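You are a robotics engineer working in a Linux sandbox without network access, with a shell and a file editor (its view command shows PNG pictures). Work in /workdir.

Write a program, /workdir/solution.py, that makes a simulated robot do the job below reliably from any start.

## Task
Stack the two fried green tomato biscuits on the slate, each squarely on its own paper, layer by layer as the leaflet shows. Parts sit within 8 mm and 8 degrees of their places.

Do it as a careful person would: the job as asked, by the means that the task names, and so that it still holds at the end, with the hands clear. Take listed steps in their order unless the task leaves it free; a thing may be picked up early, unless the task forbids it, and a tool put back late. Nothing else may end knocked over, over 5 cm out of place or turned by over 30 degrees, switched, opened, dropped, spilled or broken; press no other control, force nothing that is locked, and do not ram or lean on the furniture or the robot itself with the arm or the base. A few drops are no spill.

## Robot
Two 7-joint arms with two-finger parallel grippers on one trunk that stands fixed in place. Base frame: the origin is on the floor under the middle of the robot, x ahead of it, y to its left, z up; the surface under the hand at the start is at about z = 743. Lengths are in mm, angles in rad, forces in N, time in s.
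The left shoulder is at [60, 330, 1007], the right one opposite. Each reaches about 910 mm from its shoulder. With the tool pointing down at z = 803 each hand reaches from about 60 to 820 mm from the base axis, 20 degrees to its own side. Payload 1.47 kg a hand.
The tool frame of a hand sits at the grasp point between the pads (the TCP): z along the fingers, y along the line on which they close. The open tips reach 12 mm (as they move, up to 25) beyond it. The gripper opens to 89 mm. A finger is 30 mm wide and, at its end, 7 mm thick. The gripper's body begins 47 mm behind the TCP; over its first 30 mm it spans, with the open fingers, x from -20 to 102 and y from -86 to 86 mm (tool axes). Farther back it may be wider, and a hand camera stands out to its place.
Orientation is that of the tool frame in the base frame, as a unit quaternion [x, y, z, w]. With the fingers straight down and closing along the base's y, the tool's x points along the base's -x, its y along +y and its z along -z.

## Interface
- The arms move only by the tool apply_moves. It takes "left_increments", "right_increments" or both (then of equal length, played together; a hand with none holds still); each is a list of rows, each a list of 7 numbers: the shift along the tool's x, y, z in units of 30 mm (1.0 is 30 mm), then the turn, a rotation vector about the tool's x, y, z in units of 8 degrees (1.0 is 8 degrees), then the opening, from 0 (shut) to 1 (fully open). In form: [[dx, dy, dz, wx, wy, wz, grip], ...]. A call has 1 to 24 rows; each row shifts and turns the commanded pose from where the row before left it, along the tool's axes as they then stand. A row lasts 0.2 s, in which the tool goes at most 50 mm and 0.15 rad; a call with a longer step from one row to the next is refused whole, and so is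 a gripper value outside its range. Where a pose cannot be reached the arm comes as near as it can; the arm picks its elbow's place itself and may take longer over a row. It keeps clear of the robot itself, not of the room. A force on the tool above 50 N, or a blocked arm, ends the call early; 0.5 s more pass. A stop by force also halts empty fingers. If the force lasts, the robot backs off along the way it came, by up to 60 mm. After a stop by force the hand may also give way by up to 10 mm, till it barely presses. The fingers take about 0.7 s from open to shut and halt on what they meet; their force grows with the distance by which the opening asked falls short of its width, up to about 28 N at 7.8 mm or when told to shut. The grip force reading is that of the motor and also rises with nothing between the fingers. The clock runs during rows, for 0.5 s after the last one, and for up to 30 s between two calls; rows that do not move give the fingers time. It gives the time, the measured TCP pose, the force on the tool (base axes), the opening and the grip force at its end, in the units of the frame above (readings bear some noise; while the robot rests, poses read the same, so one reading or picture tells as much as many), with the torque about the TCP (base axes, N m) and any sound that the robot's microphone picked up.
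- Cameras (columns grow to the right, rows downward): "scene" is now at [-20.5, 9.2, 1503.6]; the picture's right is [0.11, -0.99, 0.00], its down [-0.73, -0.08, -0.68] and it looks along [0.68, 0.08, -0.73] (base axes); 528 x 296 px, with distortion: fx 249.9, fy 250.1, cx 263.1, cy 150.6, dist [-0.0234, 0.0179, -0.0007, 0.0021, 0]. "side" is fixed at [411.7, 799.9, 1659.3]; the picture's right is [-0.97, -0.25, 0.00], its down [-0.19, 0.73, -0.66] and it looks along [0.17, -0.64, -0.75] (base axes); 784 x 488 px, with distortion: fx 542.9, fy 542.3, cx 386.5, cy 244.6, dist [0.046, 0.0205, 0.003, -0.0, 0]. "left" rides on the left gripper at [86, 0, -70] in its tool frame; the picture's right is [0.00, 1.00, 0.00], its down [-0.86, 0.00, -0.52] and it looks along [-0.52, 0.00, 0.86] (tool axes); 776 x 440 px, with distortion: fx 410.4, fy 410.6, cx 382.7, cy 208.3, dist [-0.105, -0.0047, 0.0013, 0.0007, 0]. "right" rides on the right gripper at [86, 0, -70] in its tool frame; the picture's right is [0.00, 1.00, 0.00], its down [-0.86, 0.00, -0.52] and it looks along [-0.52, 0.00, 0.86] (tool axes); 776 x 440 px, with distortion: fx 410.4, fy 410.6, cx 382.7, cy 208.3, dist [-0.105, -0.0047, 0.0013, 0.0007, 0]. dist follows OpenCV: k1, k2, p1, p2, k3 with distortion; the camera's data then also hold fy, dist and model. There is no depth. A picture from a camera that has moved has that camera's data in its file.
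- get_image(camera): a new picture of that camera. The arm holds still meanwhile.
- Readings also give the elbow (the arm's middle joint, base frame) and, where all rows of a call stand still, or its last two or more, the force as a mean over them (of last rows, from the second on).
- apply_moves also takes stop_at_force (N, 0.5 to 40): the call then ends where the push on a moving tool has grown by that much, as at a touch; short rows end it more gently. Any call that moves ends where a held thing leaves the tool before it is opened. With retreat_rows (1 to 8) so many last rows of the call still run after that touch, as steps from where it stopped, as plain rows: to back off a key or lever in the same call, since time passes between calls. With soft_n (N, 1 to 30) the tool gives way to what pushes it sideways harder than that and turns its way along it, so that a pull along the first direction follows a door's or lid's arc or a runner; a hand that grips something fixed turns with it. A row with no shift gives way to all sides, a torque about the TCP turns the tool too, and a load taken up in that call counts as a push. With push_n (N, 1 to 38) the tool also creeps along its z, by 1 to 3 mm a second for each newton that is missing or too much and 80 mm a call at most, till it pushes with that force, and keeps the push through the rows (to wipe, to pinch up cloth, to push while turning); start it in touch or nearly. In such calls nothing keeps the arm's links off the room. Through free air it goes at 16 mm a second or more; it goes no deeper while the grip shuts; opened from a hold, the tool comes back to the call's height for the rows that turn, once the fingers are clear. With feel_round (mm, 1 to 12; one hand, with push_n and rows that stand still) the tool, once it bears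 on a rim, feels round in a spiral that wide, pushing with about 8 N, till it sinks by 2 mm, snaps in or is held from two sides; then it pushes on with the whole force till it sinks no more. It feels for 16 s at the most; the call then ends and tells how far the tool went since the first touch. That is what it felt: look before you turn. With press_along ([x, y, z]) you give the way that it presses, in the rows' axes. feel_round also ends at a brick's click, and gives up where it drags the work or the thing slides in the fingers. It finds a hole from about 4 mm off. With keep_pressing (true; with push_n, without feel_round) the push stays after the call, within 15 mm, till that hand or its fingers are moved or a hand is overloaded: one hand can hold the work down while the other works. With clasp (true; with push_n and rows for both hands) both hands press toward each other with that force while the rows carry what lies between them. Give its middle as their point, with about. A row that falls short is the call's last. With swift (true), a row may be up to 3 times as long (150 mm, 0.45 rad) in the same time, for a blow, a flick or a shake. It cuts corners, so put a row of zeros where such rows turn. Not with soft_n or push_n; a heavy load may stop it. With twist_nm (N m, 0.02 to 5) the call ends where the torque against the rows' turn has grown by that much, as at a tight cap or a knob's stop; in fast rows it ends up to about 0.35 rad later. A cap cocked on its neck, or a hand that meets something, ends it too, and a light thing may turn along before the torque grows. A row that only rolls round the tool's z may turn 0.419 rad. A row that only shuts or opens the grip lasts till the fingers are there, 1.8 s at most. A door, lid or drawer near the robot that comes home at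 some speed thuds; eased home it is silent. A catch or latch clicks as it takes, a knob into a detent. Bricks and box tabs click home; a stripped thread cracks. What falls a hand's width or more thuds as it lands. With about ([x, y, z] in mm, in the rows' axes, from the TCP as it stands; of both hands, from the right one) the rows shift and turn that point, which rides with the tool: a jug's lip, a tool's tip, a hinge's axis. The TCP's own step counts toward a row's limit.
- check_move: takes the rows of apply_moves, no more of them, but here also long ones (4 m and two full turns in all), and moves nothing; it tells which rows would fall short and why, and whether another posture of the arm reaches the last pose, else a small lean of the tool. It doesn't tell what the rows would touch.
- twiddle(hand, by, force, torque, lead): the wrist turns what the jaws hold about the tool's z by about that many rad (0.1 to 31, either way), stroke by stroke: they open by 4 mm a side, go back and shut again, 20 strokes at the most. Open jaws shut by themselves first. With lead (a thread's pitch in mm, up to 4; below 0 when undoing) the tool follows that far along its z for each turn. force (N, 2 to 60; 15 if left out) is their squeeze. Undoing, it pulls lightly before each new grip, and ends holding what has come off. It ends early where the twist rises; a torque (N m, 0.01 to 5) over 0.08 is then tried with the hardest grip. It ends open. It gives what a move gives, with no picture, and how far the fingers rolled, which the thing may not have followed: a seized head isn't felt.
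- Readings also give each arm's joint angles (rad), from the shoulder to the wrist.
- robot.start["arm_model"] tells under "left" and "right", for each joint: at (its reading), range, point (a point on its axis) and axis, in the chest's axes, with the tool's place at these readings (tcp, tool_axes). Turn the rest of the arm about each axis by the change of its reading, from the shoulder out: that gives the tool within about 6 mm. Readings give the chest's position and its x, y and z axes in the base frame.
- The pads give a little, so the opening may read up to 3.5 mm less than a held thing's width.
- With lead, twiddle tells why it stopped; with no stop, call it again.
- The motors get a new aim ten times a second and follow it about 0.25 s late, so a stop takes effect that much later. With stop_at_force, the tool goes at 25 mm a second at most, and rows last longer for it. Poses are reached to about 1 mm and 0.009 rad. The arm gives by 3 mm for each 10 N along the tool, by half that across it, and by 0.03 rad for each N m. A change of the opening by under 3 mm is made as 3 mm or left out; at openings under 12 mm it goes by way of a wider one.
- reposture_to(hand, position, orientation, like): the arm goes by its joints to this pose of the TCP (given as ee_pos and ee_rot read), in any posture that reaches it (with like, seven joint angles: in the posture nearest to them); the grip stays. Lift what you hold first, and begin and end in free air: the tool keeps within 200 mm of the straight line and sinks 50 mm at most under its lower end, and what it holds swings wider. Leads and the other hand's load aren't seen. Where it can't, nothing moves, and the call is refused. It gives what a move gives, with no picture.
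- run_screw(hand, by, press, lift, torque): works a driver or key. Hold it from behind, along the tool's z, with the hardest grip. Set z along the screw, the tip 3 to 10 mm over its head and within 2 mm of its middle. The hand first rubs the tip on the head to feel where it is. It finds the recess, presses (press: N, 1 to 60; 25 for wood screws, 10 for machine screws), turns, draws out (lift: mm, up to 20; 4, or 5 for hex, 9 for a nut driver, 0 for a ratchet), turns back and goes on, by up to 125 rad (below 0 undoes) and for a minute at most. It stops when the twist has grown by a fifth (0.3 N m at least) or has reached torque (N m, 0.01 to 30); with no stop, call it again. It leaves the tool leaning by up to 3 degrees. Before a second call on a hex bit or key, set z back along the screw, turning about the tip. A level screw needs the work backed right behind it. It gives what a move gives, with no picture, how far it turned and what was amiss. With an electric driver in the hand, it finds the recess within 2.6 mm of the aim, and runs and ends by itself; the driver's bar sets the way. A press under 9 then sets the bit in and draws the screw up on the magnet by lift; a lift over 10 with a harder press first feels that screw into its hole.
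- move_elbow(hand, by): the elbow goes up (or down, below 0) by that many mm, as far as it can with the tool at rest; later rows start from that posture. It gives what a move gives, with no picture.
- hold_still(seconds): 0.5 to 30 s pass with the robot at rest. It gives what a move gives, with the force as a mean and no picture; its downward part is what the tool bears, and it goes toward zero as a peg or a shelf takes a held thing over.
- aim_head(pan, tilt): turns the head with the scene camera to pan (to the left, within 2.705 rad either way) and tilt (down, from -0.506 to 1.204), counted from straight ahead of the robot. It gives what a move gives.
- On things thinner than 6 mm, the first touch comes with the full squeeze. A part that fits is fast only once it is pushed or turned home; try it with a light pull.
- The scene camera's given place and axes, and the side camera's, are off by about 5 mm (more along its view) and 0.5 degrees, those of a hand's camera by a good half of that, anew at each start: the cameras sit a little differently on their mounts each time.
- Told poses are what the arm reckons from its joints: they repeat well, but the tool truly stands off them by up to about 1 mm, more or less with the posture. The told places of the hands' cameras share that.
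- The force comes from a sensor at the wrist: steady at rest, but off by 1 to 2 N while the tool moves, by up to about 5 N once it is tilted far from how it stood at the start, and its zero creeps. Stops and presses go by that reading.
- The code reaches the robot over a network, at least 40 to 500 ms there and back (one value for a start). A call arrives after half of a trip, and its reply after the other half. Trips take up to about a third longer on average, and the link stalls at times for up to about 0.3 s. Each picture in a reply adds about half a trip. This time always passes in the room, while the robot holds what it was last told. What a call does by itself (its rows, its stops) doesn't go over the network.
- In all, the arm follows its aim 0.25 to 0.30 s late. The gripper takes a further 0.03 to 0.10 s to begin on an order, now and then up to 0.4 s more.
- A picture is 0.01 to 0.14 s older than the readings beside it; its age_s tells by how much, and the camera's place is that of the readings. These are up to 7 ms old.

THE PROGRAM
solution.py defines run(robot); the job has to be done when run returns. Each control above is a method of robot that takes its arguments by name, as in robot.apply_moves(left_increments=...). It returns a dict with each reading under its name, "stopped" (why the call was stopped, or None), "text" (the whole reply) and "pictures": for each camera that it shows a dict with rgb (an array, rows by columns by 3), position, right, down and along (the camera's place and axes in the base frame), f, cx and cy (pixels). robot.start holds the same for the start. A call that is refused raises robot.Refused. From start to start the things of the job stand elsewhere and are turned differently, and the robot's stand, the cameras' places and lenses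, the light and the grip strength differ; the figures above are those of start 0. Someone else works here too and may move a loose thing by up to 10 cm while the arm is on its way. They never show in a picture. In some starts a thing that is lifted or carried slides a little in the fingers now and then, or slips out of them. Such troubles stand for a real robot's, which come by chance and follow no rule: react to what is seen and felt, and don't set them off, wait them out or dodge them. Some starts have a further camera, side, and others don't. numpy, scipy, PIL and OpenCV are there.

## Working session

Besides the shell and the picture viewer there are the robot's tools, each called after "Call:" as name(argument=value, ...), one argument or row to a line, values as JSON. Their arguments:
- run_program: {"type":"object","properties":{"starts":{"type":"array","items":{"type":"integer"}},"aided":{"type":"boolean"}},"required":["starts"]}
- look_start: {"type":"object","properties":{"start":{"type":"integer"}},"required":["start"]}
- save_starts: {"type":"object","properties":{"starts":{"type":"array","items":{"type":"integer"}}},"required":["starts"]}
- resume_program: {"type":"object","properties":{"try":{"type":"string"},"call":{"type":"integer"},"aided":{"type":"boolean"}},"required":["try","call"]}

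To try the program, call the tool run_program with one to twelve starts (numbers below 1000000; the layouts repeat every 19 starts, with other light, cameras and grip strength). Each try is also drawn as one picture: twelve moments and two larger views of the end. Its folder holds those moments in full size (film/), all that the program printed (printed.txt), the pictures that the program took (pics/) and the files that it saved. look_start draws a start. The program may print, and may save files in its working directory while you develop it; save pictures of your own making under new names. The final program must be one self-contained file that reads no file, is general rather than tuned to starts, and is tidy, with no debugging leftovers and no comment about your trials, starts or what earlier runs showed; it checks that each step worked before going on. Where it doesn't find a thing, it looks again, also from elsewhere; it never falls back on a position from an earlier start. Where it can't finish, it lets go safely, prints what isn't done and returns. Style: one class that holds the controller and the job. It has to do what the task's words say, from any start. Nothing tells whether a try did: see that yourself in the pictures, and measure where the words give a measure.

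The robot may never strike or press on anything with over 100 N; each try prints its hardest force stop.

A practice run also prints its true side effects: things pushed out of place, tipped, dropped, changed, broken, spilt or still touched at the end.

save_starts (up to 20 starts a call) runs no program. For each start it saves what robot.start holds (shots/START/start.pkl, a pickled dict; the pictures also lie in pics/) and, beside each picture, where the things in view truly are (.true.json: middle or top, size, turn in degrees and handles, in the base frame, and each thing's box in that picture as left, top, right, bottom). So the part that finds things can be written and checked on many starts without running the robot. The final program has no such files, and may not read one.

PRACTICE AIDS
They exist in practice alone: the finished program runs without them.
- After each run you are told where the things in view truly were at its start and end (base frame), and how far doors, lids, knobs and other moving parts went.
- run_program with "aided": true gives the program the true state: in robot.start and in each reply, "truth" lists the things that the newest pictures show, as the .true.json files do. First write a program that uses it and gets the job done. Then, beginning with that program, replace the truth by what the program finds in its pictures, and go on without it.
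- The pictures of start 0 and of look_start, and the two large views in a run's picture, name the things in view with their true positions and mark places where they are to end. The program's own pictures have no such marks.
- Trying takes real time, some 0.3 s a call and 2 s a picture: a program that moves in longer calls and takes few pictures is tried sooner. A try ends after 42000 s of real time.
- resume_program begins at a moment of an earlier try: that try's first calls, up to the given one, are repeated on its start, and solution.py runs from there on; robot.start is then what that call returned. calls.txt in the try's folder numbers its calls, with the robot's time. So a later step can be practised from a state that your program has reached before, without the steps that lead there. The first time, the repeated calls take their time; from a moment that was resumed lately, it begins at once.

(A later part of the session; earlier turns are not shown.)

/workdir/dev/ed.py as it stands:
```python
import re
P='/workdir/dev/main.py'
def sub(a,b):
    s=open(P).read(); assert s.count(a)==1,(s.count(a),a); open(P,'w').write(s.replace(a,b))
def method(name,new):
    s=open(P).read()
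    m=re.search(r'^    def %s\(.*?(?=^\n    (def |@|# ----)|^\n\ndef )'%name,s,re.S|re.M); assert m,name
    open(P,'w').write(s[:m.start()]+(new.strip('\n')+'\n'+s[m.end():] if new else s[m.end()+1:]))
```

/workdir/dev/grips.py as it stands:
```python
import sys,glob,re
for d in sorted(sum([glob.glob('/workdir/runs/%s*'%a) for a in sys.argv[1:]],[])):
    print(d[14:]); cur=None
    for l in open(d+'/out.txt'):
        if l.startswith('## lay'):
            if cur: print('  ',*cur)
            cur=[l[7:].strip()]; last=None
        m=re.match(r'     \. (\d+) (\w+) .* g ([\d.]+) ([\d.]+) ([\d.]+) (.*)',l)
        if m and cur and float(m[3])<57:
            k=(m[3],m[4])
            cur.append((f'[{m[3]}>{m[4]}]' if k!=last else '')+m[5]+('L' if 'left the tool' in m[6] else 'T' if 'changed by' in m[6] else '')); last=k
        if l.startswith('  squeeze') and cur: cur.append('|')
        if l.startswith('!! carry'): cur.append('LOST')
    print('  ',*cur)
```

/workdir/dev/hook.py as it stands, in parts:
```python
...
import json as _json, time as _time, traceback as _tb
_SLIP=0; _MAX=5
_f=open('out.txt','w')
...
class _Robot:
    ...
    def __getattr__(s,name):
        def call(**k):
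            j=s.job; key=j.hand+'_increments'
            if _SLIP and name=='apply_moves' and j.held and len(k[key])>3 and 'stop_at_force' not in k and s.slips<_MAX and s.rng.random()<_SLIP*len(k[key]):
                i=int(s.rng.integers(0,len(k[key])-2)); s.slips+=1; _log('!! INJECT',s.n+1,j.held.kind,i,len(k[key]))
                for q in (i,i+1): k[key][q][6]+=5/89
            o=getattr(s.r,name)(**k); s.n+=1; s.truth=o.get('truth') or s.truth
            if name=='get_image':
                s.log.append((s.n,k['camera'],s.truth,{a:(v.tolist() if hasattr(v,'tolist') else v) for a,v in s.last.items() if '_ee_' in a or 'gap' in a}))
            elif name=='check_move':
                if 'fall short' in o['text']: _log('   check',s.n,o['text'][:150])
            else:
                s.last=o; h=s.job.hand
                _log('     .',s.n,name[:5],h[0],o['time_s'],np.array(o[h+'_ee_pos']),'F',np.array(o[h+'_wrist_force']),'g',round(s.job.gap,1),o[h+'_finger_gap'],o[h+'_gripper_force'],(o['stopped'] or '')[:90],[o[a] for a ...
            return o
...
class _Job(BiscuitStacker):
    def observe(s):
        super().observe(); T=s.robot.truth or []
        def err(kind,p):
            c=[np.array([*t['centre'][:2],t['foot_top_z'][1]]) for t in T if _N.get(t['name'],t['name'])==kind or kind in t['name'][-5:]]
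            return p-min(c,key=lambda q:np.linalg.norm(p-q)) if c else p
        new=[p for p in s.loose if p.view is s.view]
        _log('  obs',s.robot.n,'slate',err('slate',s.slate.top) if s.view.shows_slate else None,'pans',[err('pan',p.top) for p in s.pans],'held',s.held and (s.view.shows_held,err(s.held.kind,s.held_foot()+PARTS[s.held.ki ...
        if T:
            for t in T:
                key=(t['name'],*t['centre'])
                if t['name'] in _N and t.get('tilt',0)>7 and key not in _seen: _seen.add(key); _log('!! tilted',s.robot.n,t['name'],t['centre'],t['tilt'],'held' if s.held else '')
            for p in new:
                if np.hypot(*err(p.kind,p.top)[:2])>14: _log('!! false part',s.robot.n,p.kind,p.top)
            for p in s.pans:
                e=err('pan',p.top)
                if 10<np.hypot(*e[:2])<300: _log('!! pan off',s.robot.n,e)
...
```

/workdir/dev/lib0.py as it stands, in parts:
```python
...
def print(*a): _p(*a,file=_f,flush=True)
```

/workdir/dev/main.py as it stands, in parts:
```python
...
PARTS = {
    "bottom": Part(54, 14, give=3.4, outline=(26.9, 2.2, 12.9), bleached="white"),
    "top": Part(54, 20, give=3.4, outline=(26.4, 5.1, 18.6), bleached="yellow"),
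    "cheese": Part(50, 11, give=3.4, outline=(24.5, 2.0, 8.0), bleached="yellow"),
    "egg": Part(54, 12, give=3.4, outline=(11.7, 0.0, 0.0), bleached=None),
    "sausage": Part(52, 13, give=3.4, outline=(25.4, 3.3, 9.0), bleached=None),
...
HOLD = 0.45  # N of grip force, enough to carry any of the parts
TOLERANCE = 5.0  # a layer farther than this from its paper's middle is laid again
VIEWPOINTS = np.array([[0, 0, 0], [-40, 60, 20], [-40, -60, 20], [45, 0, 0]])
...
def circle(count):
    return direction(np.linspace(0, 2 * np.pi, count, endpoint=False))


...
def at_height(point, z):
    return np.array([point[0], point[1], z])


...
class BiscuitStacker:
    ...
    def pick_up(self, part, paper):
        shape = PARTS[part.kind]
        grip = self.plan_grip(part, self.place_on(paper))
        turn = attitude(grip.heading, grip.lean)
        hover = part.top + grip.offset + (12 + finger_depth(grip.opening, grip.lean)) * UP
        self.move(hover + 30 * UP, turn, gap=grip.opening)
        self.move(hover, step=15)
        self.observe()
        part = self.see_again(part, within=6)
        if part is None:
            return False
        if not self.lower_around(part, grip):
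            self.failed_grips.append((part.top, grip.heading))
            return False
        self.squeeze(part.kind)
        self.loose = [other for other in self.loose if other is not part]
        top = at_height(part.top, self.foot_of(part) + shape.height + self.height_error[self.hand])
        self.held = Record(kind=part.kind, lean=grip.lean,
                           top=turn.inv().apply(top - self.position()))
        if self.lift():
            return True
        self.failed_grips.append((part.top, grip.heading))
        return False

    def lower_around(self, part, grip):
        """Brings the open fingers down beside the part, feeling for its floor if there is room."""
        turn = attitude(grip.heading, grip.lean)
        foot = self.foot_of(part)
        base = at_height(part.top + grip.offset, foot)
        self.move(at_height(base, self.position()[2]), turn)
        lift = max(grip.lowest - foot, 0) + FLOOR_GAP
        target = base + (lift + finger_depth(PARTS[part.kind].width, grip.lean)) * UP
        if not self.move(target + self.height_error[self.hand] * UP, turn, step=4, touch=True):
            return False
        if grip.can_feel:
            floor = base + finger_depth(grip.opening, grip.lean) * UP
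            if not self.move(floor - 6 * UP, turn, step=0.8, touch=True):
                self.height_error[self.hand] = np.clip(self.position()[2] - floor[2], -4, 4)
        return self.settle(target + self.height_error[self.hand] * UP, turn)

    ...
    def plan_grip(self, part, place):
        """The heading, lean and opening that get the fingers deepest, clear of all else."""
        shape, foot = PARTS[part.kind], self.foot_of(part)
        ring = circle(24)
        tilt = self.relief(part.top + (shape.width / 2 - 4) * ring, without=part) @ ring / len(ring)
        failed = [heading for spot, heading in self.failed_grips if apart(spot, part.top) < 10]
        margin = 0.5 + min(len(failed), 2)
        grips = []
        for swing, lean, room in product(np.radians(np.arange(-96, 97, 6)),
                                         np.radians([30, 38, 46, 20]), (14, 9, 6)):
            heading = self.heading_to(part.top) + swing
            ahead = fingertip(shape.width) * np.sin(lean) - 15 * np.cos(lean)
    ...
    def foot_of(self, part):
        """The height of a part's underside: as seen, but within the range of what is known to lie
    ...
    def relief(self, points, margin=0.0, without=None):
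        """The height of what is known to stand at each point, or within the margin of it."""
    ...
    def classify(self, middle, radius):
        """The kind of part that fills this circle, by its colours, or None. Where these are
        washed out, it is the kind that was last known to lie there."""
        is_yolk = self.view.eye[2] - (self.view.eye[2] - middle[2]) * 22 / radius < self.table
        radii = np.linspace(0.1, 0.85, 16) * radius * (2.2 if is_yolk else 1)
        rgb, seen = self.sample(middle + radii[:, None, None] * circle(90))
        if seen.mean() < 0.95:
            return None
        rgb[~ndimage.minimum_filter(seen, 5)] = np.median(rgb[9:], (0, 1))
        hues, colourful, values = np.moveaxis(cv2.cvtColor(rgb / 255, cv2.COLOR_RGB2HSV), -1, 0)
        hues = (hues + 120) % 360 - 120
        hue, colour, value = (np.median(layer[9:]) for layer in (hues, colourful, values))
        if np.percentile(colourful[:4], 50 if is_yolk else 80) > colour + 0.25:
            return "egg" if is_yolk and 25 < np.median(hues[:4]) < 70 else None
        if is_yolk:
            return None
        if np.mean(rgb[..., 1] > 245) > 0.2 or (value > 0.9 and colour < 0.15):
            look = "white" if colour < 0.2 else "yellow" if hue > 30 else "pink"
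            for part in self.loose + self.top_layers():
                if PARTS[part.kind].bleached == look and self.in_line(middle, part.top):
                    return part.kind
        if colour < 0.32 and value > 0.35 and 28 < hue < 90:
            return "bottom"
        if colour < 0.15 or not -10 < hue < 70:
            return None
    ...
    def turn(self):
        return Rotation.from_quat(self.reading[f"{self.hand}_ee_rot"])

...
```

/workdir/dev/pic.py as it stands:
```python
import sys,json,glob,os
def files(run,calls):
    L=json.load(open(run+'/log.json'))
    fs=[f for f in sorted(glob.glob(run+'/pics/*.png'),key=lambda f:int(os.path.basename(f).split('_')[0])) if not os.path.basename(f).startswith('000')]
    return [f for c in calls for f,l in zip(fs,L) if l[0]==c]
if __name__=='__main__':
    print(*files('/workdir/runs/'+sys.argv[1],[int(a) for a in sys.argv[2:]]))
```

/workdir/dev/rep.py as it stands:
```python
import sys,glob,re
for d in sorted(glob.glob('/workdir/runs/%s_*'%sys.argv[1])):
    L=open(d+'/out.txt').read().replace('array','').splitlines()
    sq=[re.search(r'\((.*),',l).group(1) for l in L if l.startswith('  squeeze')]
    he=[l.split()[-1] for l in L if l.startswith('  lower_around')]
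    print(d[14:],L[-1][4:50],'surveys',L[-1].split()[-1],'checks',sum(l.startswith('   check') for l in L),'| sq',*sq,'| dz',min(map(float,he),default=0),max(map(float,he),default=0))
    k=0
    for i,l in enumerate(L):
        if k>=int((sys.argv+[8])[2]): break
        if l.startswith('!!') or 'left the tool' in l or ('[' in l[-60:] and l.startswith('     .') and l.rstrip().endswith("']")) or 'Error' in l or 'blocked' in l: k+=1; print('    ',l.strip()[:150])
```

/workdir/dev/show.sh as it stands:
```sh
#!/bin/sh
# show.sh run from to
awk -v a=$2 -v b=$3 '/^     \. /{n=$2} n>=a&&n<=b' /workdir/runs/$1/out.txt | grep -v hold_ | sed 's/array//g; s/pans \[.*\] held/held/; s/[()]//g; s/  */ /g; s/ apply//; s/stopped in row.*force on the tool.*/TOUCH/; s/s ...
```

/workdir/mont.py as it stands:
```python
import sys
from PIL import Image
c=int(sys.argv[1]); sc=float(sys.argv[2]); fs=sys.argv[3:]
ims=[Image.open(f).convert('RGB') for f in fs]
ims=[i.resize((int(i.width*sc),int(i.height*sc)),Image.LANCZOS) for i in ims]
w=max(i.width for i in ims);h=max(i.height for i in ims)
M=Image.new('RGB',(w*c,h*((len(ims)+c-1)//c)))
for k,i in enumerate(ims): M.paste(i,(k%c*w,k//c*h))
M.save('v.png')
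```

```bash
cd /workdir && python dev/rep.py 021 60 | grep -v "!! carry\|approach_stack\|put_down" | cut -c1-170 | head -90
```

```text
021_start100 631 calls 126 pics 806.9 s cpu 61 table 745.24 surveys 5 checks 0 | sq 0.7 0.7 0.7 0.7 1.1 0.7 1.5 0.7 1.1 0.7 0.7 1.1 0.7 1.5 0.7 0.7 | dz -0.81 0.93
     !! INJECT 54 bottom 6 13
     !! INJECT 165 green tomato 1 4
     !! INJECT 286 ripe tomato 11 14
     !! tilted 287 ripe tomato round [614.0, -20.0, 761.0] 20 held
     !! INJECT 315 ripe tomato 2 5
     !! tilted 316 ripe tomato round [612.0, -20.0, 761.0] 19 held
     !! pick_up 321 {kind=ripe tomato top=[611.8 -18.1 765.1]} blue -> False
     !! tilted 347 ripe tomato round [612.0, -19.0, 808.0] 19 held
     !! tilted 349 ripe tomato round [610.0, 41.0, 808.0] 19 held
     !! tilted 351 ripe tomato round [664.0, 79.0, 809.0] 19 held
     !! tilted 353 ripe tomato round [664.0, 78.0, 806.0] 19 held
     !! pick_up 469 {kind=cheese top=[ 728.  -189.6  757.8]} red -> False
     !! INJECT 492 cheese 1 8
     !! pick_up 505 {kind=cheese top=[ 708.6 -161.7  760.6]} red -> False
     !! false part 538 egg [ 838.6 -155.   791.7]
     !! false part 538 egg [ 837.4 -107.3  794.4]
     !! false part 628 cheese [665.5  62.8 827.6]
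021_start21 598 calls 115 pics 789.0 s cpu 54 table 734.09 surveys 3 checks 0 | sq 0.7 1.9 0.7 1.1 1.5 1.5 0.7 0.7 0.7 0.7 1.5 0.7 0.3 0.7 0.7 | dz -1.53 -0.03
     !! INJECT 52 bottom 0 4
     !! pick_up 58 {kind=bottom top=[581.4 304.1 753.5]} red -> False
     !! INJECT 96 bottom 2 12
     !! tilted 97 biscuit bottom [568.0, 267.0, 751.0] 12 held
     !! tilted 124 biscuit bottom [568.0, 266.0, 779.0] 12 held
     !! INJECT 125 bottom 0 10
     !! tilted 126 biscuit bottom [568.0, 266.0, 751.0] 12 held
     !! tilted 158 biscuit bottom [567.0, 265.0, 779.0] 13 held
     !! tilted 160 biscuit bottom [511.0, 89.0, 780.0] 13 held
     !! tilted 162 biscuit bottom [570.0, 57.0, 779.0] 12 held
     !! tilted 164 biscuit bottom [570.0, 57.0, 763.0] 13 held
     !! INJECT 206 bottom 8 16
     !! tilted 207 biscuit bottom [609.0, 228.0, 749.0] 18 held
     !! tilted 246 biscuit bottom [609.0, 229.0, 780.0] 18 held
     !! tilted 248 biscuit bottom [624.0, 76.0, 781.0] 18 held
     !! tilted 250 biscuit bottom [685.0, 49.0, 781.0] 18 held
     !! tilted 252 biscuit bottom [685.0, 50.0, 764.0] 18 held
     !! INJECT 285 green tomato 2 7
     !! tilted 286 fried green tomato [586.0, -73.0, 751.0] 13 held
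     !! tilted 313 fried green tomato [586.0, -73.0, 781.0] 13 held
     !! tilted 315 fried green tomato [629.0, 17.0, 780.0] 12 held
     !! tilted 317 fried green tomato [684.0, 50.0, 780.0] 13 held
     !! tilted 319 fried green tomato [685.0, 50.0, 779.0] 13 held
021_start23 741 calls 130 pics 844.9 s cpu 63 table 730.38 surveys 3 checks 0 | sq 0.7 1.1 1.9 1.5 0.7 0.7 1.5 2.3 3.1 3.1 0.7 0.7 0.3 1.1 0.7 1.1 0.7 | dz 1.18 1.69
     !! INJECT 94 bottom 0 4
     !! INJECT 315 green tomato 7 12
     !! tilted 316 fried green tomato [691.0, -77.0, 749.0] 13 held
     !! pick_up 366 {kind=green tomato top=[690.2 -77.3 756.4]} red -> False
     !! pick_up 420 {kind=green tomato top=[689.9 -76.5 756.1]} red -> False
     !! tilted 471 fried green tomato [691.0, -76.0, 798.0] 13 held
     !! tilted 473 fried green tomato [671.0, 19.0, 799.0] 13 held
     !! tilted 475 fried green tomato [727.0, 49.0, 798.0] 13 held
     !! tilted 477 fried green tomato [728.0, 50.0, 785.0] 13 held
     !! INJECT 548 cheese 0 8
     !! INJECT 571 cheese 3 7
     !! pick_up 576 {kind=cheese top=[ 730.  -122.2  747.7]} red -> False
     !! INJECT 683 top 17 20
     !! tilted 684 biscuit top [597.0, 148.0, 754.0] 30 held
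     !! tilted 688 biscuit top [597.0, 145.0, 751.0] 22
     !! tilted 710 biscuit top [596.0, 146.0, 839.0] 22 held
     !! tilted 712 biscuit top [555.0, 98.0, 845.0] 22 held
     !! tilted 714 biscuit top [612.0, 68.0, 843.0] 22 held
     !! tilted 716 biscuit top [612.0, 69.0, 821.0] 22 held
021_start25 659 calls 121 pics 760.5 s cpu 55 table 741.34 surveys 2 checks 0 | sq 0.7 0.7 0.7 1.9 0.7 0.7 1.5 1.1 1.9 1.1 0.7 2.3 0.7 0.7 0.7 0.7 | dz -0.15 1.02
     !! INJECT 46 bottom 6 12
     !! INJECT 75 bottom 9 17
     !! tilted 81 biscuit bottom [665.0, 67.0, 769.0] 20
     !! tilted 103 biscuit bottom [665.0, 67.0, 789.0] 20 held
     !! INJECT 104 bottom 5 8
     !! INJECT 223 green tomato 1 4
     !! tilted 224 fried green tomato [630.0, 65.0, 767.0] 19 held
     !! set_aside 266 [672.1  93.  766.3]
     !! check_stack 283 blue -> False
     !! INJECT 310 green tomato 0 4
     !! pick_up 316 {kind=green tomato top=[553.9  38.4 761.3]} blue -> False
```

```bash
cd /workdir && dev/show.sh 021_start23 322 366 | grep -v "F \[" | cut -c1-200; dev/show.sh 021_start23 367 471 | grep  "lower_ar"; python dev/grips.py 021_start23 | grep "green tomato red" | tail -3; python mont.py 2 0.8 $(python dev/pic.py 021_start100 538 628) $(python dev/pic.py 021_start23 $(dev/show.sh 021_start23 322 345 | awk '/obs/{n=$2}END{print n}') 471)
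```

```text
 obs 324 slate [-0.3 0.2 -2.6] held None tops {'blue': [0.6, 2.5], 'red': [-0.9, -3.5]} new ['cheese', [-1. , -0.6, -0.7], 'green tomato', [-0.8, -0.3, -7.6]] n 5
 find 324 green tomato red -> {kind=green tomato top=[690.2 -77.3 756.4]} 
 plan_grip 325 {kind=green tomato top=[690.2 -77.3 756.4]} [726.9 51.1 768.4] -> {heading=0.17 lean=0.52 opening=71 offset=[0.1 0. 0. ] lowest=742.43 can_feel=False cost=0.68} 
 obs 328 slate [-0.2 0.4 -2.6] held None tops {} new ['green tomato', [-0.6, 0.4, -8.4], 'cheese', [-0.9, -0. , 0. ]] n 5
 lower_around 330 {kind=green tomato top=[690.4 -76.6 755.6]} {heading=0.17 lean=0.52 opening=71 offset=[0.1 0. 0. ] lowest=742.43 can_feel=False cost=0.68} -> True 1.18
 squeeze 360 green tomato -> None 2.3, 0.7
 obs 362 slate [-0.3 0.7 -2.6] held False, [-0.1, -0. , 41.5] tops {'red': [ 0.1, -0.5]} new ['green tomato', [-0.5, 1. , -8.4], 'cheese', [-1. , 0.1, -0.2]] n 5
 obs 366 slate [-0.3 0.2 -2.6] held None tops {'blue': [0.4, 2.4], 'red': [ 0.3, -2.2]} new ['cheese', [-1.2, -0.5, -0.4], 'green tomato', [-0.9, 0.2, -7.6]] n 5
!! carry 366 [690.4 -76.7 792.4] -> False 
!! pick_up 366 {kind=green tomato top=[690.2 -77.3 756.4]} red -> False 
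## lay 366 green tomato red
 lower_around 374 {kind=green tomato top=[690.9 -76. 756.4]} {heading=-0.14 lean=0.52 opening=71 offset=[ 0.1 -0. 0. ] lowest=742.08 can_feel=False cost=1.24} -> True 1.18
 lower_around 429 {kind=green tomato top=[691.1 -76.3 757.2]} {heading=-0.46 lean=0.52 opening=71 offset=[ 0.1 -0. 0. ] lowest=742.47 can_feel=False cost=2.05} -> True 1.18
   322 green tomato red [56.7>56.7]0.2 0.4 0.2 0.2 [56.3>56.7]0.0 0.1 0.1 0.1 [55.9>55.5]0.4 0.6 0.4 0.3 [55.5>55.5]0.1 0.1 0.1 0.1 [55.1>55.2]1.1 0.0 0.2 0.3 [54.7>55.2]0.4 0.2 0.7 0.7 | [54.7>54.9]0.0 LOST
   366 green tomato red [56.7>56.7]0.0 0.0 0.1 0.1 [56.3>56.1]0.0 0.1 0.1 0.1 [55.9>56.1]0.1 0.0 0.0 0.0 [55.5>56.1]0.2 0.0 0.2 0.2 [55.1>54.9]0.2 0.5 0.0 0.3 [54.7>54.9]0.1 0.1 0.0 0.1 [54.3>54.2]1.2 0.8 0.8 0.6 [53.9>54.2]0.2 0.7 0.7 0.6 | 0.0 LOST
   420 green tomato red [56.7>56.7]0.0 0.1 0.0 0.1 [56.3>56.1]0.1 0.1 0.0 0.2 [55.9>56.1]0.0 0.1 0.1 0.0 [55.5>56.1]0.0 0.1 0.0 0.1 [55.1>55.2]0.3 0.4 0.7 0.3 [54.7>55.2]0.5 0.4 0.2 0.3 [54.3>54.9]0.4 1.1 0.5 1.2 [53.9>54.2]1.1 1.6 1.3 1.4 | 1.5 1.6 1.7 1.3 1.6 1.5 1.5 1.7T
```

View /workdir/v.png

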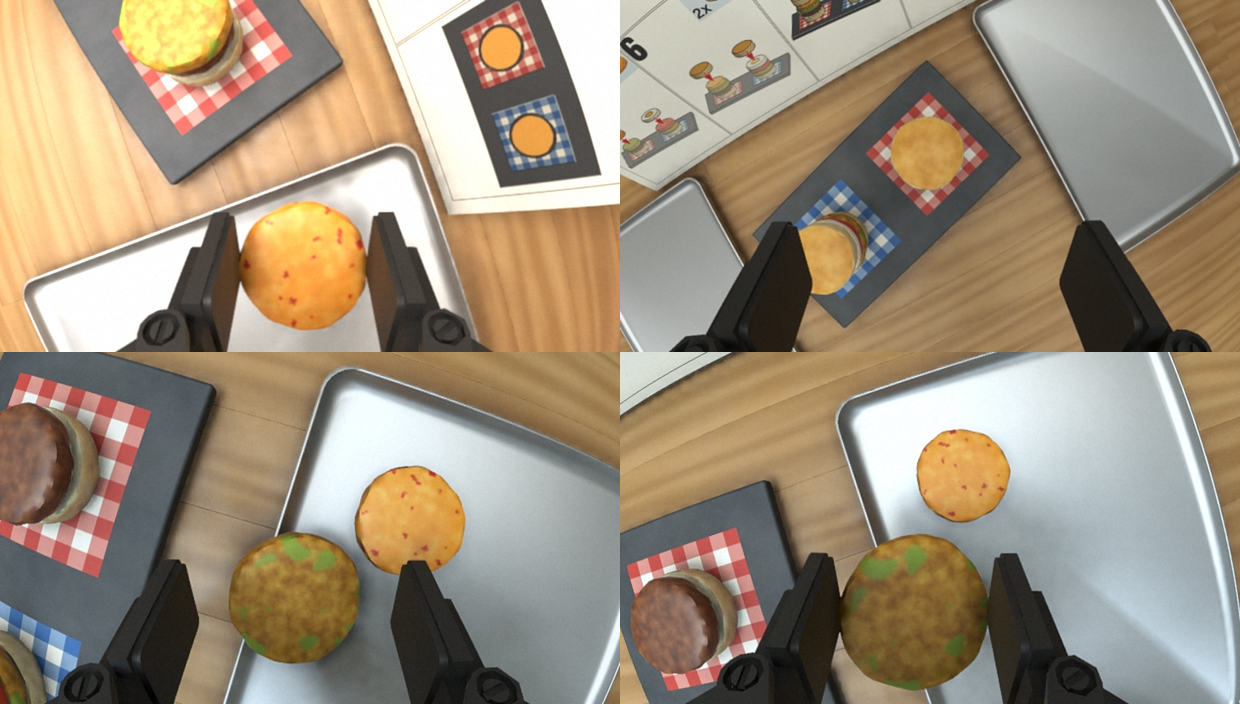

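```bash
cd /workdir/dev && cat > e14.py <<'E'
from ed import *
sub('''        rgb[~ndimage.minimum_filter(seen, 5)] = np.median(rgb[9:], (0, 1))
''','')
sub('''        if np.percentile(colourful[:4], 50 if is_yolk else 80) > colour + 0.25:
            return "egg" if is_yolk and 25 < np.median(hues[:4]) < 70 else None
        if is_yolk:
            return None
''','''        hues[values < 0.6 * value] = hue
        if is_yolk:
            ringed = np.percentile(colourful[9:], 85) < 0.22 < np.median(colourful[:4]) - colour
            return "egg" if ringed and 25 < np.median(hues[:4]) < 70 else None
        if colour < 0.15 and np.mean((colourful > 0.35) & (hues > 25)) > 0.05:  # an egg's white
            return None
''')
method('foot_of','''
    def underside(self, part):
        """The heights of the middle and the lowest edge of a part's underside: as seen, but within
        the range of what is known to lie under it, unless it clearly lies higher."""
        shape = PARTS[part.kind]
        seen = part.top[2] - shape.height
        under = self.relief(part.top + (shape.width / 2 - 4) * circle(48), without=part)
        if seen - under.max() > 0.045 * (part.view.eye[2] - part.top[2]):
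            return Record(middle=seen, edge=seen)
        middle = np.clip(seen, under.min(), under.max())
        return Record(middle=middle, edge=max(middle - 5, under.min()))
''')
sub('''        top = at_height(part.top, self.foot_of(part) + shape.height + self.height_error[self.hand])
''','''        foot = self.underside(part).middle + self.height_error[self.hand]
        top = at_height(part.top, foot + shape.height)
''')
sub('        foot = self.foot_of(part)\n','        foot = self.underside(part).edge\n')
sub('PARTS[part.kind], self.foot_of(part)\n        ring = circle(24)','PARTS[part.kind], self.underside(part).edge\n        ring = circle(48)')
sub('TOLERANCE = 5.0','TOLERANCE = 4.0')
E
python e14.py; cat > end.py <<'E'
# final offsets from the last truth seen for each thing (aided runs)
import sys,glob,json,numpy as np
for d in sorted(glob.glob('/workdir/runs/%s_*'%sys.argv[1])):
    print(d[14:],open(d+'/printed.txt').read().strip()[:150])
E
cd ..; python - <<'E'
s=open('/workdir/dev/hook.py').read()
s=s.replace("and key not in _seen:","and key not in _seen and not s.held:")
s=s.replace("s.rng.random()<_SLIP*len(k[key])","s.rng.random()<_SLIP*len(k[key])*(.3+.25*sum(map(len,j.stacks.values())))*(np.hypot(*j.turn().apply(k[key][0][:3])[:2])>.2)")
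open('/workdir/dev/hook.py','w').write(s)
E
cat dev/main.py dev/hook.py | sed 's/^_SLIP=0; _MAX=5/_SLIP=0.02; _MAX=6/' > solution.py; python -c "import solution"; awk 'length>100' dev/main.py
```

```text
(no output)
```

Call:
run_program(
  starts=[20,24,26,27,28],
  aided=true,
)

```text
start 20: the program ran to its end; ended at 838 s after 734 calls; force stops 0; side effects: none; picture: runs/022_start20/film.png
truly, at the start (base frame, mm): serving slate middle [634.0, -96.0, 750.0], turned -106.0 degrees; biscuit bottom middle [534.0, 220.0, 755.0], turned -104.0 degrees; sausage patty middle [515.0, -399.0, 755.0], turned -91.0 degrees; fried green tomato middle [517.0, -313.0, 755.0], turned -91.0 degrees; pimento cheese round middle [677.0, -316.0, 754.0], turned -91.0 degrees; biscuit top middle [718.0, 193.0, 758.0], turned -92.0 degrees; biscuit bottom middle [556.0, 112.0, 755.0], turned -92.0 degrees; fried green tomato middle [675.0, -402.0, 755.0], turned -91.0 degrees; ripe tomato round middle [596.0, -357.0, 754.0], turned -91.0 degrees; egg round middle [637.0, 153.0, 754.0], turned -92.0 degrees; biscuit top middle [715.0, 107.0, 758.0], turned -92.0 degrees; fillings pan middle [596.0, -357.0, 751.0], turned -91.0 degrees
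truly, at the end (base frame, mm): serving slate middle [634.0, -96.0, 750.0], turned -106.0 degrees; biscuit bottom middle [619.0, -149.0, 762.0], turned 160.0 degrees; sausage patty middle [650.0, -41.0, 776.0], turned -49.0 degrees; fried green tomato middle [619.0, -152.0, 776.0], turned -70.0 degrees; pimento cheese round middle [650.0, -40.0, 802.0], turned -67.0 degrees; biscuit top middle [618.0, -151.0, 816.0], turned -121.0 degrees; biscuit bottom middle [650.0, -41.0, 762.0], turned -100.0 degrees; fried green tomato middle [651.0, -40.0, 789.0], turned -58.0 degrees; ripe tomato round middle [619.0, -151.0, 789.0], turned -70.0 degrees; egg round middle [619.0, -152.0, 800.0], turned -80.0 degrees; biscuit top middle [651.0, -40.0, 817.0], turned -106.0 degrees; fillings pan middle [596.0, -357.0, 751.0], turned -91.0 degrees; bread pan middle [637.0, 153.0, 751.0], turned -92.0 degrees; checked towel middle [573.0, -705.0, 766.0], its own corners [[545.0, -696.0, 745.0], [669.0, -652.0, 745.0], [676.0, -742.0, 745.0], [427.0, -801.0, 745.0]], 23% lying open
Both biscuits are stacked.

start 24: the program ran to its end; ended at 870 s after 765 calls; force stops 0; side effects: none; picture: runs/022_start24/film.png
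truly, at the start (base frame, mm): serving slate middle [678.0, 22.0, 750.0], turned 104.0 degrees; biscuit bottom middle [577.0, 321.0, 755.0], turned -91.0 degrees; sausage patty middle [568.0, -275.0, 755.0], turned -91.0 degrees; fried green tomato middle [569.0, -189.0, 755.0], turned -91.0 degrees; pimento cheese round middle [729.0, -191.0, 754.0], turned -91.0 degrees; biscuit top middle [737.0, 319.0, 758.0], turned -91.0 degrees; biscuit bottom middle [576.0, 235.0, 755.0], turned -91.0 degrees; fried green tomato middle [728.0, -277.0, 755.0], turned -91.0 degrees; ripe tomato round middle [649.0, -233.0, 754.0], turned -91.0 degrees; egg round middle [656.0, 277.0, 754.0], turned -91.0 degrees; biscuit top middle [736.0, 233.0, 758.0], turned -91.0 degrees; fillings pan middle [649.0, -233.0, 751.0], turned -91.0 degrees
truly, at the end (base frame, mm): serving slate middle [678.0, 22.0, 750.0], turned 104.0 degrees; biscuit bottom middle [692.0, -35.0, 762.0], turned -120.0 degrees; sausage patty middle [692.0, -34.0, 775.0], turned -79.0 degrees; fried green tomato middle [664.0, 78.0, 776.0], turned -73.0 degrees; pimento cheese round middle [692.0, -34.0, 801.0], turned -78.0 degrees; biscuit top middle [664.0, 79.0, 816.0], turned -113.0 degrees; biscuit bottom middle [664.0, 78.0, 762.0], turned -102.0 degrees; fried green tomato middle [691.0, -34.0, 789.0], turned -24.0 degrees; ripe tomato round middle [664.0, 77.0, 788.0], turned -105.0 degrees; egg round middle [664.0, 77.0, 800.0], turned -47.0 degrees; biscuit top middle [692.0, -35.0, 817.0], turned -112.0 degrees; checked towel middle [606.0, -582.0, 766.0], its own corners [[578.0, -574.0, 745.0], [701.0, -527.0, 745.0], [710.0, -617.0, 745.0], [462.0, -680.0, 745.0]], 23% lying open; bread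 pan middle [656.0, 277.0, 751.0], turned -91.0 degrees; fillings pan middle [649.0, -233.0, 751.0], turned -91.0 degrees
Both biscuits are stacked.

start 26: the program ran to its end; ended at 785 s after 606 calls; force stops 0; side effects: none; picture: runs/022_start26/film.png
truly, at the start (base frame, mm): serving slate middle [594.0, 95.0, 754.0], turned 160.0 degrees; biscuit bottom middle [570.0, 405.0, 759.0], turned -90.0 degrees; sausage patty middle [550.0, -187.0, 759.0], turned -86.0 degrees; fried green tomato middle [544.0, -102.0, 759.0], turned -86.0 degrees; pimento cheese round middle [703.0, -90.0, 758.0], turned -86.0 degrees; biscuit top middle [730.0, 404.0, 762.0], turned -90.0 degrees; biscuit bottom middle [569.0, 319.0, 759.0], turned -90.0 degrees; fried green tomato middle [709.0, -176.0, 759.0], turned -86.0 degrees; ripe tomato round middle [626.0, -139.0, 758.0], turned -86.0 degrees; egg round middle [649.0, 362.0, 758.0], turned -90.0 degrees; biscuit top middle [729.0, 318.0, 762.0], turned -90.0 degrees; fillings pan middle [626.0, -139.0, 755.0], turned -86.0 degrees; checked towel middle [606.0, -497.0, 770.0], its own corners [[578.0, -489.0, 749.0], [700.0, -442.0, 749.0], [710.0, -532.0, 749.0], [463.0, -597.0, 749.0]], 23% lying open
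truly, at the end (base frame, mm): serving slate middle [594.0, 95.0, 754.0], turned 160.0 degrees; biscuit bottom middle [540.0, 115.0, 766.0], turned -124.0 degrees; sausage patty middle [649.0, 75.0, 780.0], turned -125.0 degrees; fried green tomato middle [540.0, 115.0, 780.0], turned -69.0 degrees; pimento cheese round middle [649.0, 76.0, 806.0], turned -104.0 degrees; biscuit top middle [539.0, 115.0, 820.0], turned -122.0 degrees; biscuit bottom middle [649.0, 75.0, 766.0], turned -113.0 degrees; fried green tomato middle [649.0, 76.0, 793.0], turned 11.0 degrees; ripe tomato round middle [541.0, 116.0, 793.0], turned -97.0 degrees; egg round middle [540.0, 115.0, 804.0], turned -118.0 degrees; biscuit top middle [648.0, 76.0, 821.0], turned -38.0 degrees; checked towel middle [606.0, -497.0, 770.0], its own corners [[578.0, -489.0, 749.0], [700.0, -442.0, 749.0], [710.0, -532.0, 749.0], [463.0, -597.0, 749.0]], 23% lying open; bread pan middle [649.0, 362.0, 755.0], turned -90.0 degrees; fillings pan middle [626.0, -139.0, 755.0], turned -86.0 degrees
Both biscuits are stacked.

start 27: the program ran to its end; ended at 719 s after 613 calls; force stops 0; side effects: none; picture: runs/022_start27/film.png
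truly, at the start (base frame, mm): serving slate middle [669.0, -1.0, 737.0], turned 13.0 degrees; biscuit bottom middle [606.0, 256.0, 743.0], turned -91.0 degrees; sausage patty middle [553.0, -324.0, 742.0], turned -91.0 degrees; fried green tomato middle [555.0, -238.0, 743.0], turned -91.0 degrees; pimento cheese round middle [715.0, -242.0, 741.0], turned -91.0 degrees; biscuit top middle [766.0, 254.0, 746.0], turned -91.0 degrees; biscuit bottom middle [605.0, 170.0, 743.0], turned -91.0 degrees; fried green tomato middle [713.0, -328.0, 743.0], turned -91.0 degrees; ripe tomato round middle [634.0, -283.0, 741.0], turned -91.0 degrees; egg round middle [686.0, 212.0, 742.0], turned -91.0 degrees; biscuit top middle [765.0, 168.0, 746.0], turned -91.0 degrees; fillings pan middle [634.0, -283.0, 738.0], turned -91.0 degrees; bread pan middle [686.0, 212.0, 738.0], turned -91.0 degrees
truly, at the end (base frame, mm): serving slate middle [669.0, -1.0, 737.0], turned 13.0 degrees; biscuit bottom middle [726.0, 12.0, 750.0], turned -107.0 degrees; sausage patty middle [612.0, -14.0, 763.0], turned -62.0 degrees; fried green tomato middle [726.0, 12.0, 764.0], turned -75.0 degrees; pimento cheese round middle [613.0, -13.0, 789.0], turned -113.0 degrees; biscuit top middle [727.0, 16.0, 804.0], turned -87.0 degrees; biscuit bottom middle [613.0, -11.0, 750.0], turned -110.0 degrees; fried green tomato middle [613.0, -13.0, 777.0], turned -86.0 degrees; ripe tomato round middle [728.0, 12.0, 776.0], turned -69.0 degrees; egg round middle [727.0, 11.0, 788.0], turned -105.0 degrees; biscuit top middle [613.0, -13.0, 805.0], turned -110.0 degrees; fillings pan middle [634.0, -283.0, 738.0], turned -91.0 degrees; checked towel middle [639.0, -647.0, 754.0], its own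 corners [[611.0, -639.0, 733.0], [733.0, -592.0, 733.0], [743.0, -682.0, 733.0], [495.0, -746.0, 733.0]], 23% lying open; bread pan middle [686.0, 212.0, 738.0], turned -91.0 degrees
Both biscuits are stacked.

start 28: the program ran to its end; ended at 799 s after 603 calls; force stops 0; side effects: none; picture: runs/022_start28/film.png
truly, at the start (base frame, mm): serving slate middle [600.0, 39.0, 738.0], turned 52.0 degrees; biscuit bottom middle [563.0, 457.0, 739.0], turned 56.0 degrees; sausage patty middle [523.0, -260.0, 743.0], turned -91.0 degrees; fried green tomato middle [525.0, -174.0, 743.0], turned -91.0 degrees; pimento cheese round middle [685.0, -178.0, 742.0], turned -91.0 degrees; biscuit top middle [728.0, 334.0, 746.0], turned -91.0 degrees; biscuit bottom middle [567.0, 252.0, 743.0], turned -91.0 degrees; fried green tomato middle [683.0, -264.0, 743.0], turned -91.0 degrees; ripe tomato round middle [604.0, -219.0, 742.0], turned -91.0 degrees; egg round middle [647.0, 293.0, 742.0], turned -91.0 degrees; biscuit top middle [726.0, 248.0, 746.0], turned -91.0 degrees; bread pan middle [647.0, 293.0, 739.0], turned -91.0 degrees; fillings pan middle [604.0, -219.0, 739.0], turned -91.0 degrees
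truly, at the end (base frame, mm): serving slate middle [600.0, 39.0, 738.0], turned 52.0 degrees; biscuit bottom middle [635.0, 85.0, 750.0], turned 19.0 degrees; sausage patty middle [565.0, -6.0, 764.0], turned -67.0 degrees; fried green tomato middle [636.0, 85.0, 764.0], turned -74.0 degrees; pimento cheese round middle [685.0, -178.0, 742.0], turned -91.0 degrees; biscuit top middle [728.0, 334.0, 746.0], turned -91.0 degrees; biscuit bottom middle [564.0, -7.0, 750.0], turned -116.0 degrees; fried green tomato middle [683.0, -264.0, 743.0], turned -91.0 degrees; ripe tomato round middle [601.0, 57.0, 764.0], turned -63.0 degrees; egg round middle [584.0, 326.0, 742.0], turned -89.0 degrees; biscuit top middle [726.0, 248.0, 746.0], turned -91.0 degrees; checked towel middle [593.0, -565.0, 754.0], its own corners [[565.0, -557.0, 733.0], [688.0, -511.0, 733.0], [696.0, -601.0, 733.0], [448.0, -663.0, 733.0]], 23% lying open; bread pan middle [647.0, 293.0, 739.0], turned -91.0 degrees; fillings pan middle [604.0, -219.0, 739.0], turned -91.0 degrees
Stopped: too many tries failed. Not done: ripe tomato on the blue paper, green tomato on the red paper, egg on the blue paper, cheese on the red paper, top on the red paper, top on the blue paper.
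```

```bash
cd /workdir && python dev/rep.py 022 60 | grep -v "!! carry\|approach_stack\|put_down" | cut -c1-170 | head -90
```

```text
022_start20 734 calls 142 pics 838.4 s cpu 65 table 742.73 surveys 5 checks 0 | sq 0.7 1.1 1.5 0.7 1.5 0.7 0.7 0.7 0.7 1.9 2.3 1.1 0.7 0.7 0.7 0.7 0.7 1.1 | dz 0.43 1.16
     !! INJECT 87 bottom 1 4
     !! set_aside 129 [ 617.9 -151.   753.7]
     !! check_stack 146 blue -> False
     !! INJECT 170 bottom 0 5
     !! INJECT 248 green tomato 2 8
     !! tilted 254 fried green tomato [527.0, -281.0, 760.0] 11
     !! INJECT 314 sausage 0 17
     !! INJECT 401 sausage 5 16
     !! tilted 407 sausage patty [544.0, -274.0, 760.0] 14
     !! INJECT 571 egg 11 14
022_start24 765 calls 159 pics 870.1 s cpu 75 table 742.67 surveys 4 checks 0 | sq 0.7 0.7 0.7 0.7 0.7 1.5 0.7 1.9 1.9 0.7 0.7 0.7 1.1 1.1 1.1 0.7 0.7 0.7 | dz 0.33 1.1
     !! INJECT 46 bottom 3 13
     !! tilted 52 biscuit bottom [589.0, 189.0, 762.0] 16
     !! pick_up 170 {kind=sausage top=[ 567.7 -275.5  760.5]} red -> False
     !! INJECT 243 ripe tomato 9 14
     !! tilted 249 ripe tomato round [620.0, -57.0, 758.0] 18
     !! INJECT 274 ripe tomato 1 4
     !! tilted 282 ripe tomato round [624.0, 53.0, 775.0] 36
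     !! pick_up 299 {kind=ripe tomato top=[624.1  53.1 771.9]} blue -> False
     !! pick_up 310 {kind=ripe tomato top=[623.9  57.2 767.4]} blue -> False
     !! pick_up 321 {kind=ripe tomato top=[623.6  56.9 766.9]} blue -> False
     . 347 apply l 401.1 [620.   52.1 788.8] F [ 0.5 -0.4  0. ] g 53.5 55.5 0.0 stopped in row 2 (left hand): the held thing left the tool; the commanded p
     !! check_stack 380 blue -> False
     !! INJECT 454 green tomato 5 12
     !! tilted 459 fried green tomato [687.0, -181.0, 761.0] 14
     !! INJECT 521 egg 5 10
     !! tilted 526 egg round [630.0, 189.0, 761.0] 16
     !! INJECT 554 egg 2 5
     !! tilted 559 egg round [617.0, 150.0, 756.0] 15
     !! check_stack 609 blue -> False
022_start26 606 calls 122 pics 784.9 s cpu 55 table 746.47 surveys 2 checks 0 | sq 0.7 1.1 0.7 1.5 0.7 1.1 0.7 0.7 1.5 0.3 0.7 1.1 0.7 0.7 0.3 0.7 | dz 0.8 1.19
     !! INJECT 182 sausage 9 12
     !! tilted 188 sausage patty [583.0, -24.0, 762.0] 19
     !! INJECT 211 sausage 2 8
     !! INJECT 282 ripe tomato 8 13
     !! INJECT 358 green tomato 6 13
     !! INJECT 462 cheese 1 9
     !! INJECT 528 top 5 14
     !! tilted 533 biscuit top [677.0, 240.0, 765.0] 17
022_start27 613 calls 117 pics 719.0 s cpu 52 table 731.32 surveys 2 checks 0 | sq 0.7 1.5 0.7 1.5 0.7 0.7 0.7 0.7 0.7 0.7 0.7 1.5 0.7 1.1 2.3 | dz -0.46 -0.06
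     !! INJECT 46 bottom 3 8
     !! tilted 52 biscuit bottom [586.0, 107.0, 750.0] 27
     !! INJECT 281 green tomato 11 16
     !! INJECT 389 cheese 8 13
     !! INJECT 503 top 3 12
     !! INJECT 539 top 5 9
     !! tilted 544 biscuit top [698.0, 105.0, 753.0] 28
022_start28 603 calls 183 pics 799.1 s cpu 102 table 732.1 surveys 3 checks 0 | sq 0.7 0.7 0.7 1.5 1.1 | dz -1.7 -0.43
     !! INJECT 212 ripe tomato 1 4
     !! tilted 218 ripe tomato round [601.0, 57.0, 764.0] 37
     !! pick_up 239 {kind=ripe tomato top=[599.2  57.8 768.7]} blue -> False
     !! pick_up 250 {kind=ripe tomato top=[599.   57.8 769. ]} blue -> False
     !! pick_up 261 {kind=ripe tomato top=[599.   57.6 768.8]} blue -> False
     !! pick_up 272 {kind=ripe tomato top=[598.9  57.4 769.2]} blue -> False
     !! pick_up 283 {kind=ripe tomato top=[598.9  57.6 769.2]} blue -> False
     !! pick_up 294 {kind=ripe tomato top=[599.   57.4 769.6]} blue -> False
     !! pick_up 305 {kind=ripe tomato top=[599.3  57.5 768.8]} blue -> False
     !! pick_up 316 {kind=ripe tomato top=[599.   57.6 769.2]} blue -> False
     !! pick_up 327 {kind=ripe tomato top=[599.1  57.6 768.5]} blue -> False
     !! pick_up 338 {kind=ripe tomato top=[598.8  57.4 769. ]} blue -> False
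     !! pick_up 349 {kind=ripe tomato top=[599.   57.6 769. ]} blue -> False
     !! pick_up 360 {kind=ripe tomato top=[598.5  56.5 771.3]} blue -> False
     !! pick_up 371 {kind=ripe tomato top=[598.9  57.7 768.9]} blue -> False
     !! pick_up 382 {kind=ripe tomato top=[598.8  57.6 769.6]} blue -> False
     !! pick_up 393 {kind=ripe tomato top=[598.8  57.5 768.6]} blue -> False
     !! pick_up 404 {kind=ripe tomato top=[598.3  56.3 771.2]} blue -> False
     !! pick_up 411 {kind=ripe tomato top=[598.1  56.3 768.2]} blue -> False
     !! pick_up 422 {kind=ripe tomato top=[599.1  57.7 768.9]} blue -> False
     !! pick_up 433 {kind=ripe tomato top=[598.7  56.8 771.2]} blue -> False
     !! pick_up 444 {kind=ripe tomato top=[598.9  57.4 769. ]} blue -> False
     !! pick_up 455 {kind=ripe tomato top=[599.2  57.3 769.1]} blue -> False
     !! pick_up 466 {kind=ripe tomato top=[599.   57.5 769.4]} blue -> False
     !! pick_up 477 {kind=ripe tomato top=[598.8  56.9 771.7]} blue -> False
     !! pick_up 488 {kind=ripe tomato top=[598.9  57.3 769.4]} blue -> False
     !! pick_up 499 {kind=ripe tomato top=[599.2  57.4 769.4]} blue -> False
     !! pick_up 510 {kind=ripe tomato top=[599.1  57.2 769.2]} blue -> False
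     !! pick_up 521 {kind=ripe tomato top=[599.1  57.3 769.3]} blue -> False
     !! pick_up 532 {kind=ripe tomato top=[599.1  57.7 769.4]} blue -> False
     !! pick_up 543 {kind=ripe tomato top=[599.2  57.7 769.5]} blue -> False
     !! pick_up 554 {kind=ripe tomato top=[599.1  57.3 769.7]} blue -> False
     !! pick_up 565 {kind=ripe tomato top=[599.   57.1 769.5]} blue -> False
     !! pick_up 572 {kind=ripe tomato top=[598.2  56.5 768.7]} blue -> False
     !! pick_up 583 {kind=ripe tomato top=[599.2  57.2 769.6]} blue -> False
     !! pick_up 594 {kind=ripe tomato top=[599.2  57.5 769. ]} blue -> False
     !! pick_up 601 {kind=ripe tomato top=[598.1  56.4 769.2]} blue -> False
```

```bash
cd /workdir && dev/show.sh 022_start28 225 250 | grep -v "g 89\|obs" | cut -c1-210 | head -20; dev/show.sh 022_start24 325 352 | grep -v "g 89\|obs" | cut -c1-200; python mont.py 2 0.8 $(python dev/pic.py 022_start28 218 $(dev/show.sh 022_start28 230 239 | awk '/obs/{n=$2}END{print n}')) $(ls runs/022_start28/film/* | tail -1)
```

```text
 find 235 ripe tomato blue -> {kind=ripe tomato top=[599.2 57.8 768.7]} 
 plan_grip 236 {kind=ripe tomato top=[599.2 57.8 768.7]} [634. 86.5 771.2] -> {heading=0.68 lean=0.52 opening=69 offset=[-0.1 -0.1 -0. ] lowest=752.73 can_feel=False cost=3.22} 
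 . 237 l 303.0 [599. 58.9 836.1] F [0.4 0.9 0. ] g 69 68.8 0.1 
 . 238 l 304.3 [598.8 57.7 805. ] F [0.5 1.4 0.2] g 69 68.8 0.1 
!! pick_up 239 {kind=ripe tomato top=[599.2 57.8 768.7]} blue -> False 
## lay 239 ripe tomato blue
 . 240 l 305.9 [598.3 57.2 872.4] F [0.4 1. 0.2] g 69 68.8 0.1 
 find 246 ripe tomato blue -> {kind=ripe tomato top=[599. 57.8 769. ]} 
 plan_grip 247 {kind=ripe tomato top=[599. 57.8 769. ]} [633.8 86.5 771.2] -> {heading=0.68 lean=0.52 opening=69 offset=[-0.1 -0.1 -0. ] lowest=752.97 can_feel=False cost=3.20} 
 . 248 l 319.2 [599.1 56.6 836.5] F [0.3 1.3 0.1] g 69 68.8 0.1 
 . 249 l 320.5 [599.6 57.8 805.8] F [0.6 0.7 0.4] g 69 68.8 0.0 
!! pick_up 250 {kind=ripe tomato top=[599. 57.8 769. ]} blue -> False 
## lay 250 ripe tomato blue
 . 326 l 377.8 [621.6 52.5 842.2] F [ 0.5 0.1 -0.2] g 69 68.5 0.0 
 . 327 l 379.8 [621.2 51.8 811.2] F [ 0.3 -0.3 -0.1] g 69 68.5 0.0 
 . 329 l 381.0 [620. 50.5 811.3] F [ 0.3 -0.3 0. ] g 69 68.5 0.2 
 . 330 l 382.8 [620.2 51.1 788.5] F [ 0.4 -0.5 0. ] g 69 68.5 0.1 
 lower_around 330 {kind=ripe tomato top=[622.8 52.3 762.1]} {heading=0.49 lean=0.66 opening=69 offset=[-2.7 -1.4 -0. ] lowest=758.41 can_feel=False cost=3.90} -> True 0.80
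 . 331 l 383.8 [620.2 51.1 788.5] F [ 0.4 -0.6 -0.3] g 58.6 58.3 0.0 
 . 332 l 384.8 [620.1 51.1 788.4] F [ 0.3 -0.5 -0.2] g 54.7 54.9 0.5 
 . 336 l 388.8 [620.2 51.1 788.5] F [ 0.2 -0.7 -0.2] g 58.2 58.3 0.1 
 . 337 l 390.0 [620.2 51.1 788.4] F [ 0.4 -0.5 -0.1] g 54.3 54.9 0.0 
 . 341 l 394.0 [620.2 51.1 788.4] F [ 0.4 -0.6 -0.1] g 57.8 57.7 0.1 
 . 342 l 395.1 [620.1 51.1 788.5] F [ 0.2 -0.7 0. ] g 53.9 53.9 0.4 
 . 346 l 399.6 [620.1 51.1 788.5] F [ 0.4 -0.5 -0.2] g 57.4 56.7 0.0 
 . 347 l 401.1 [620. 52.1 788.8] F [ 0.5 -0.4 0. ] g 53.5 55.5 0.0 LEFT
 . 351 l 405.1 [620. 52.1 788.8] F [ 0.6 -0.4 0. ] g 57.0 57.4 0.0 
 . 352 l 406.1 [620. 52. 788.9] F [ 0.5 -0.7 0.2] g 53.1 53.3 0.2 
```

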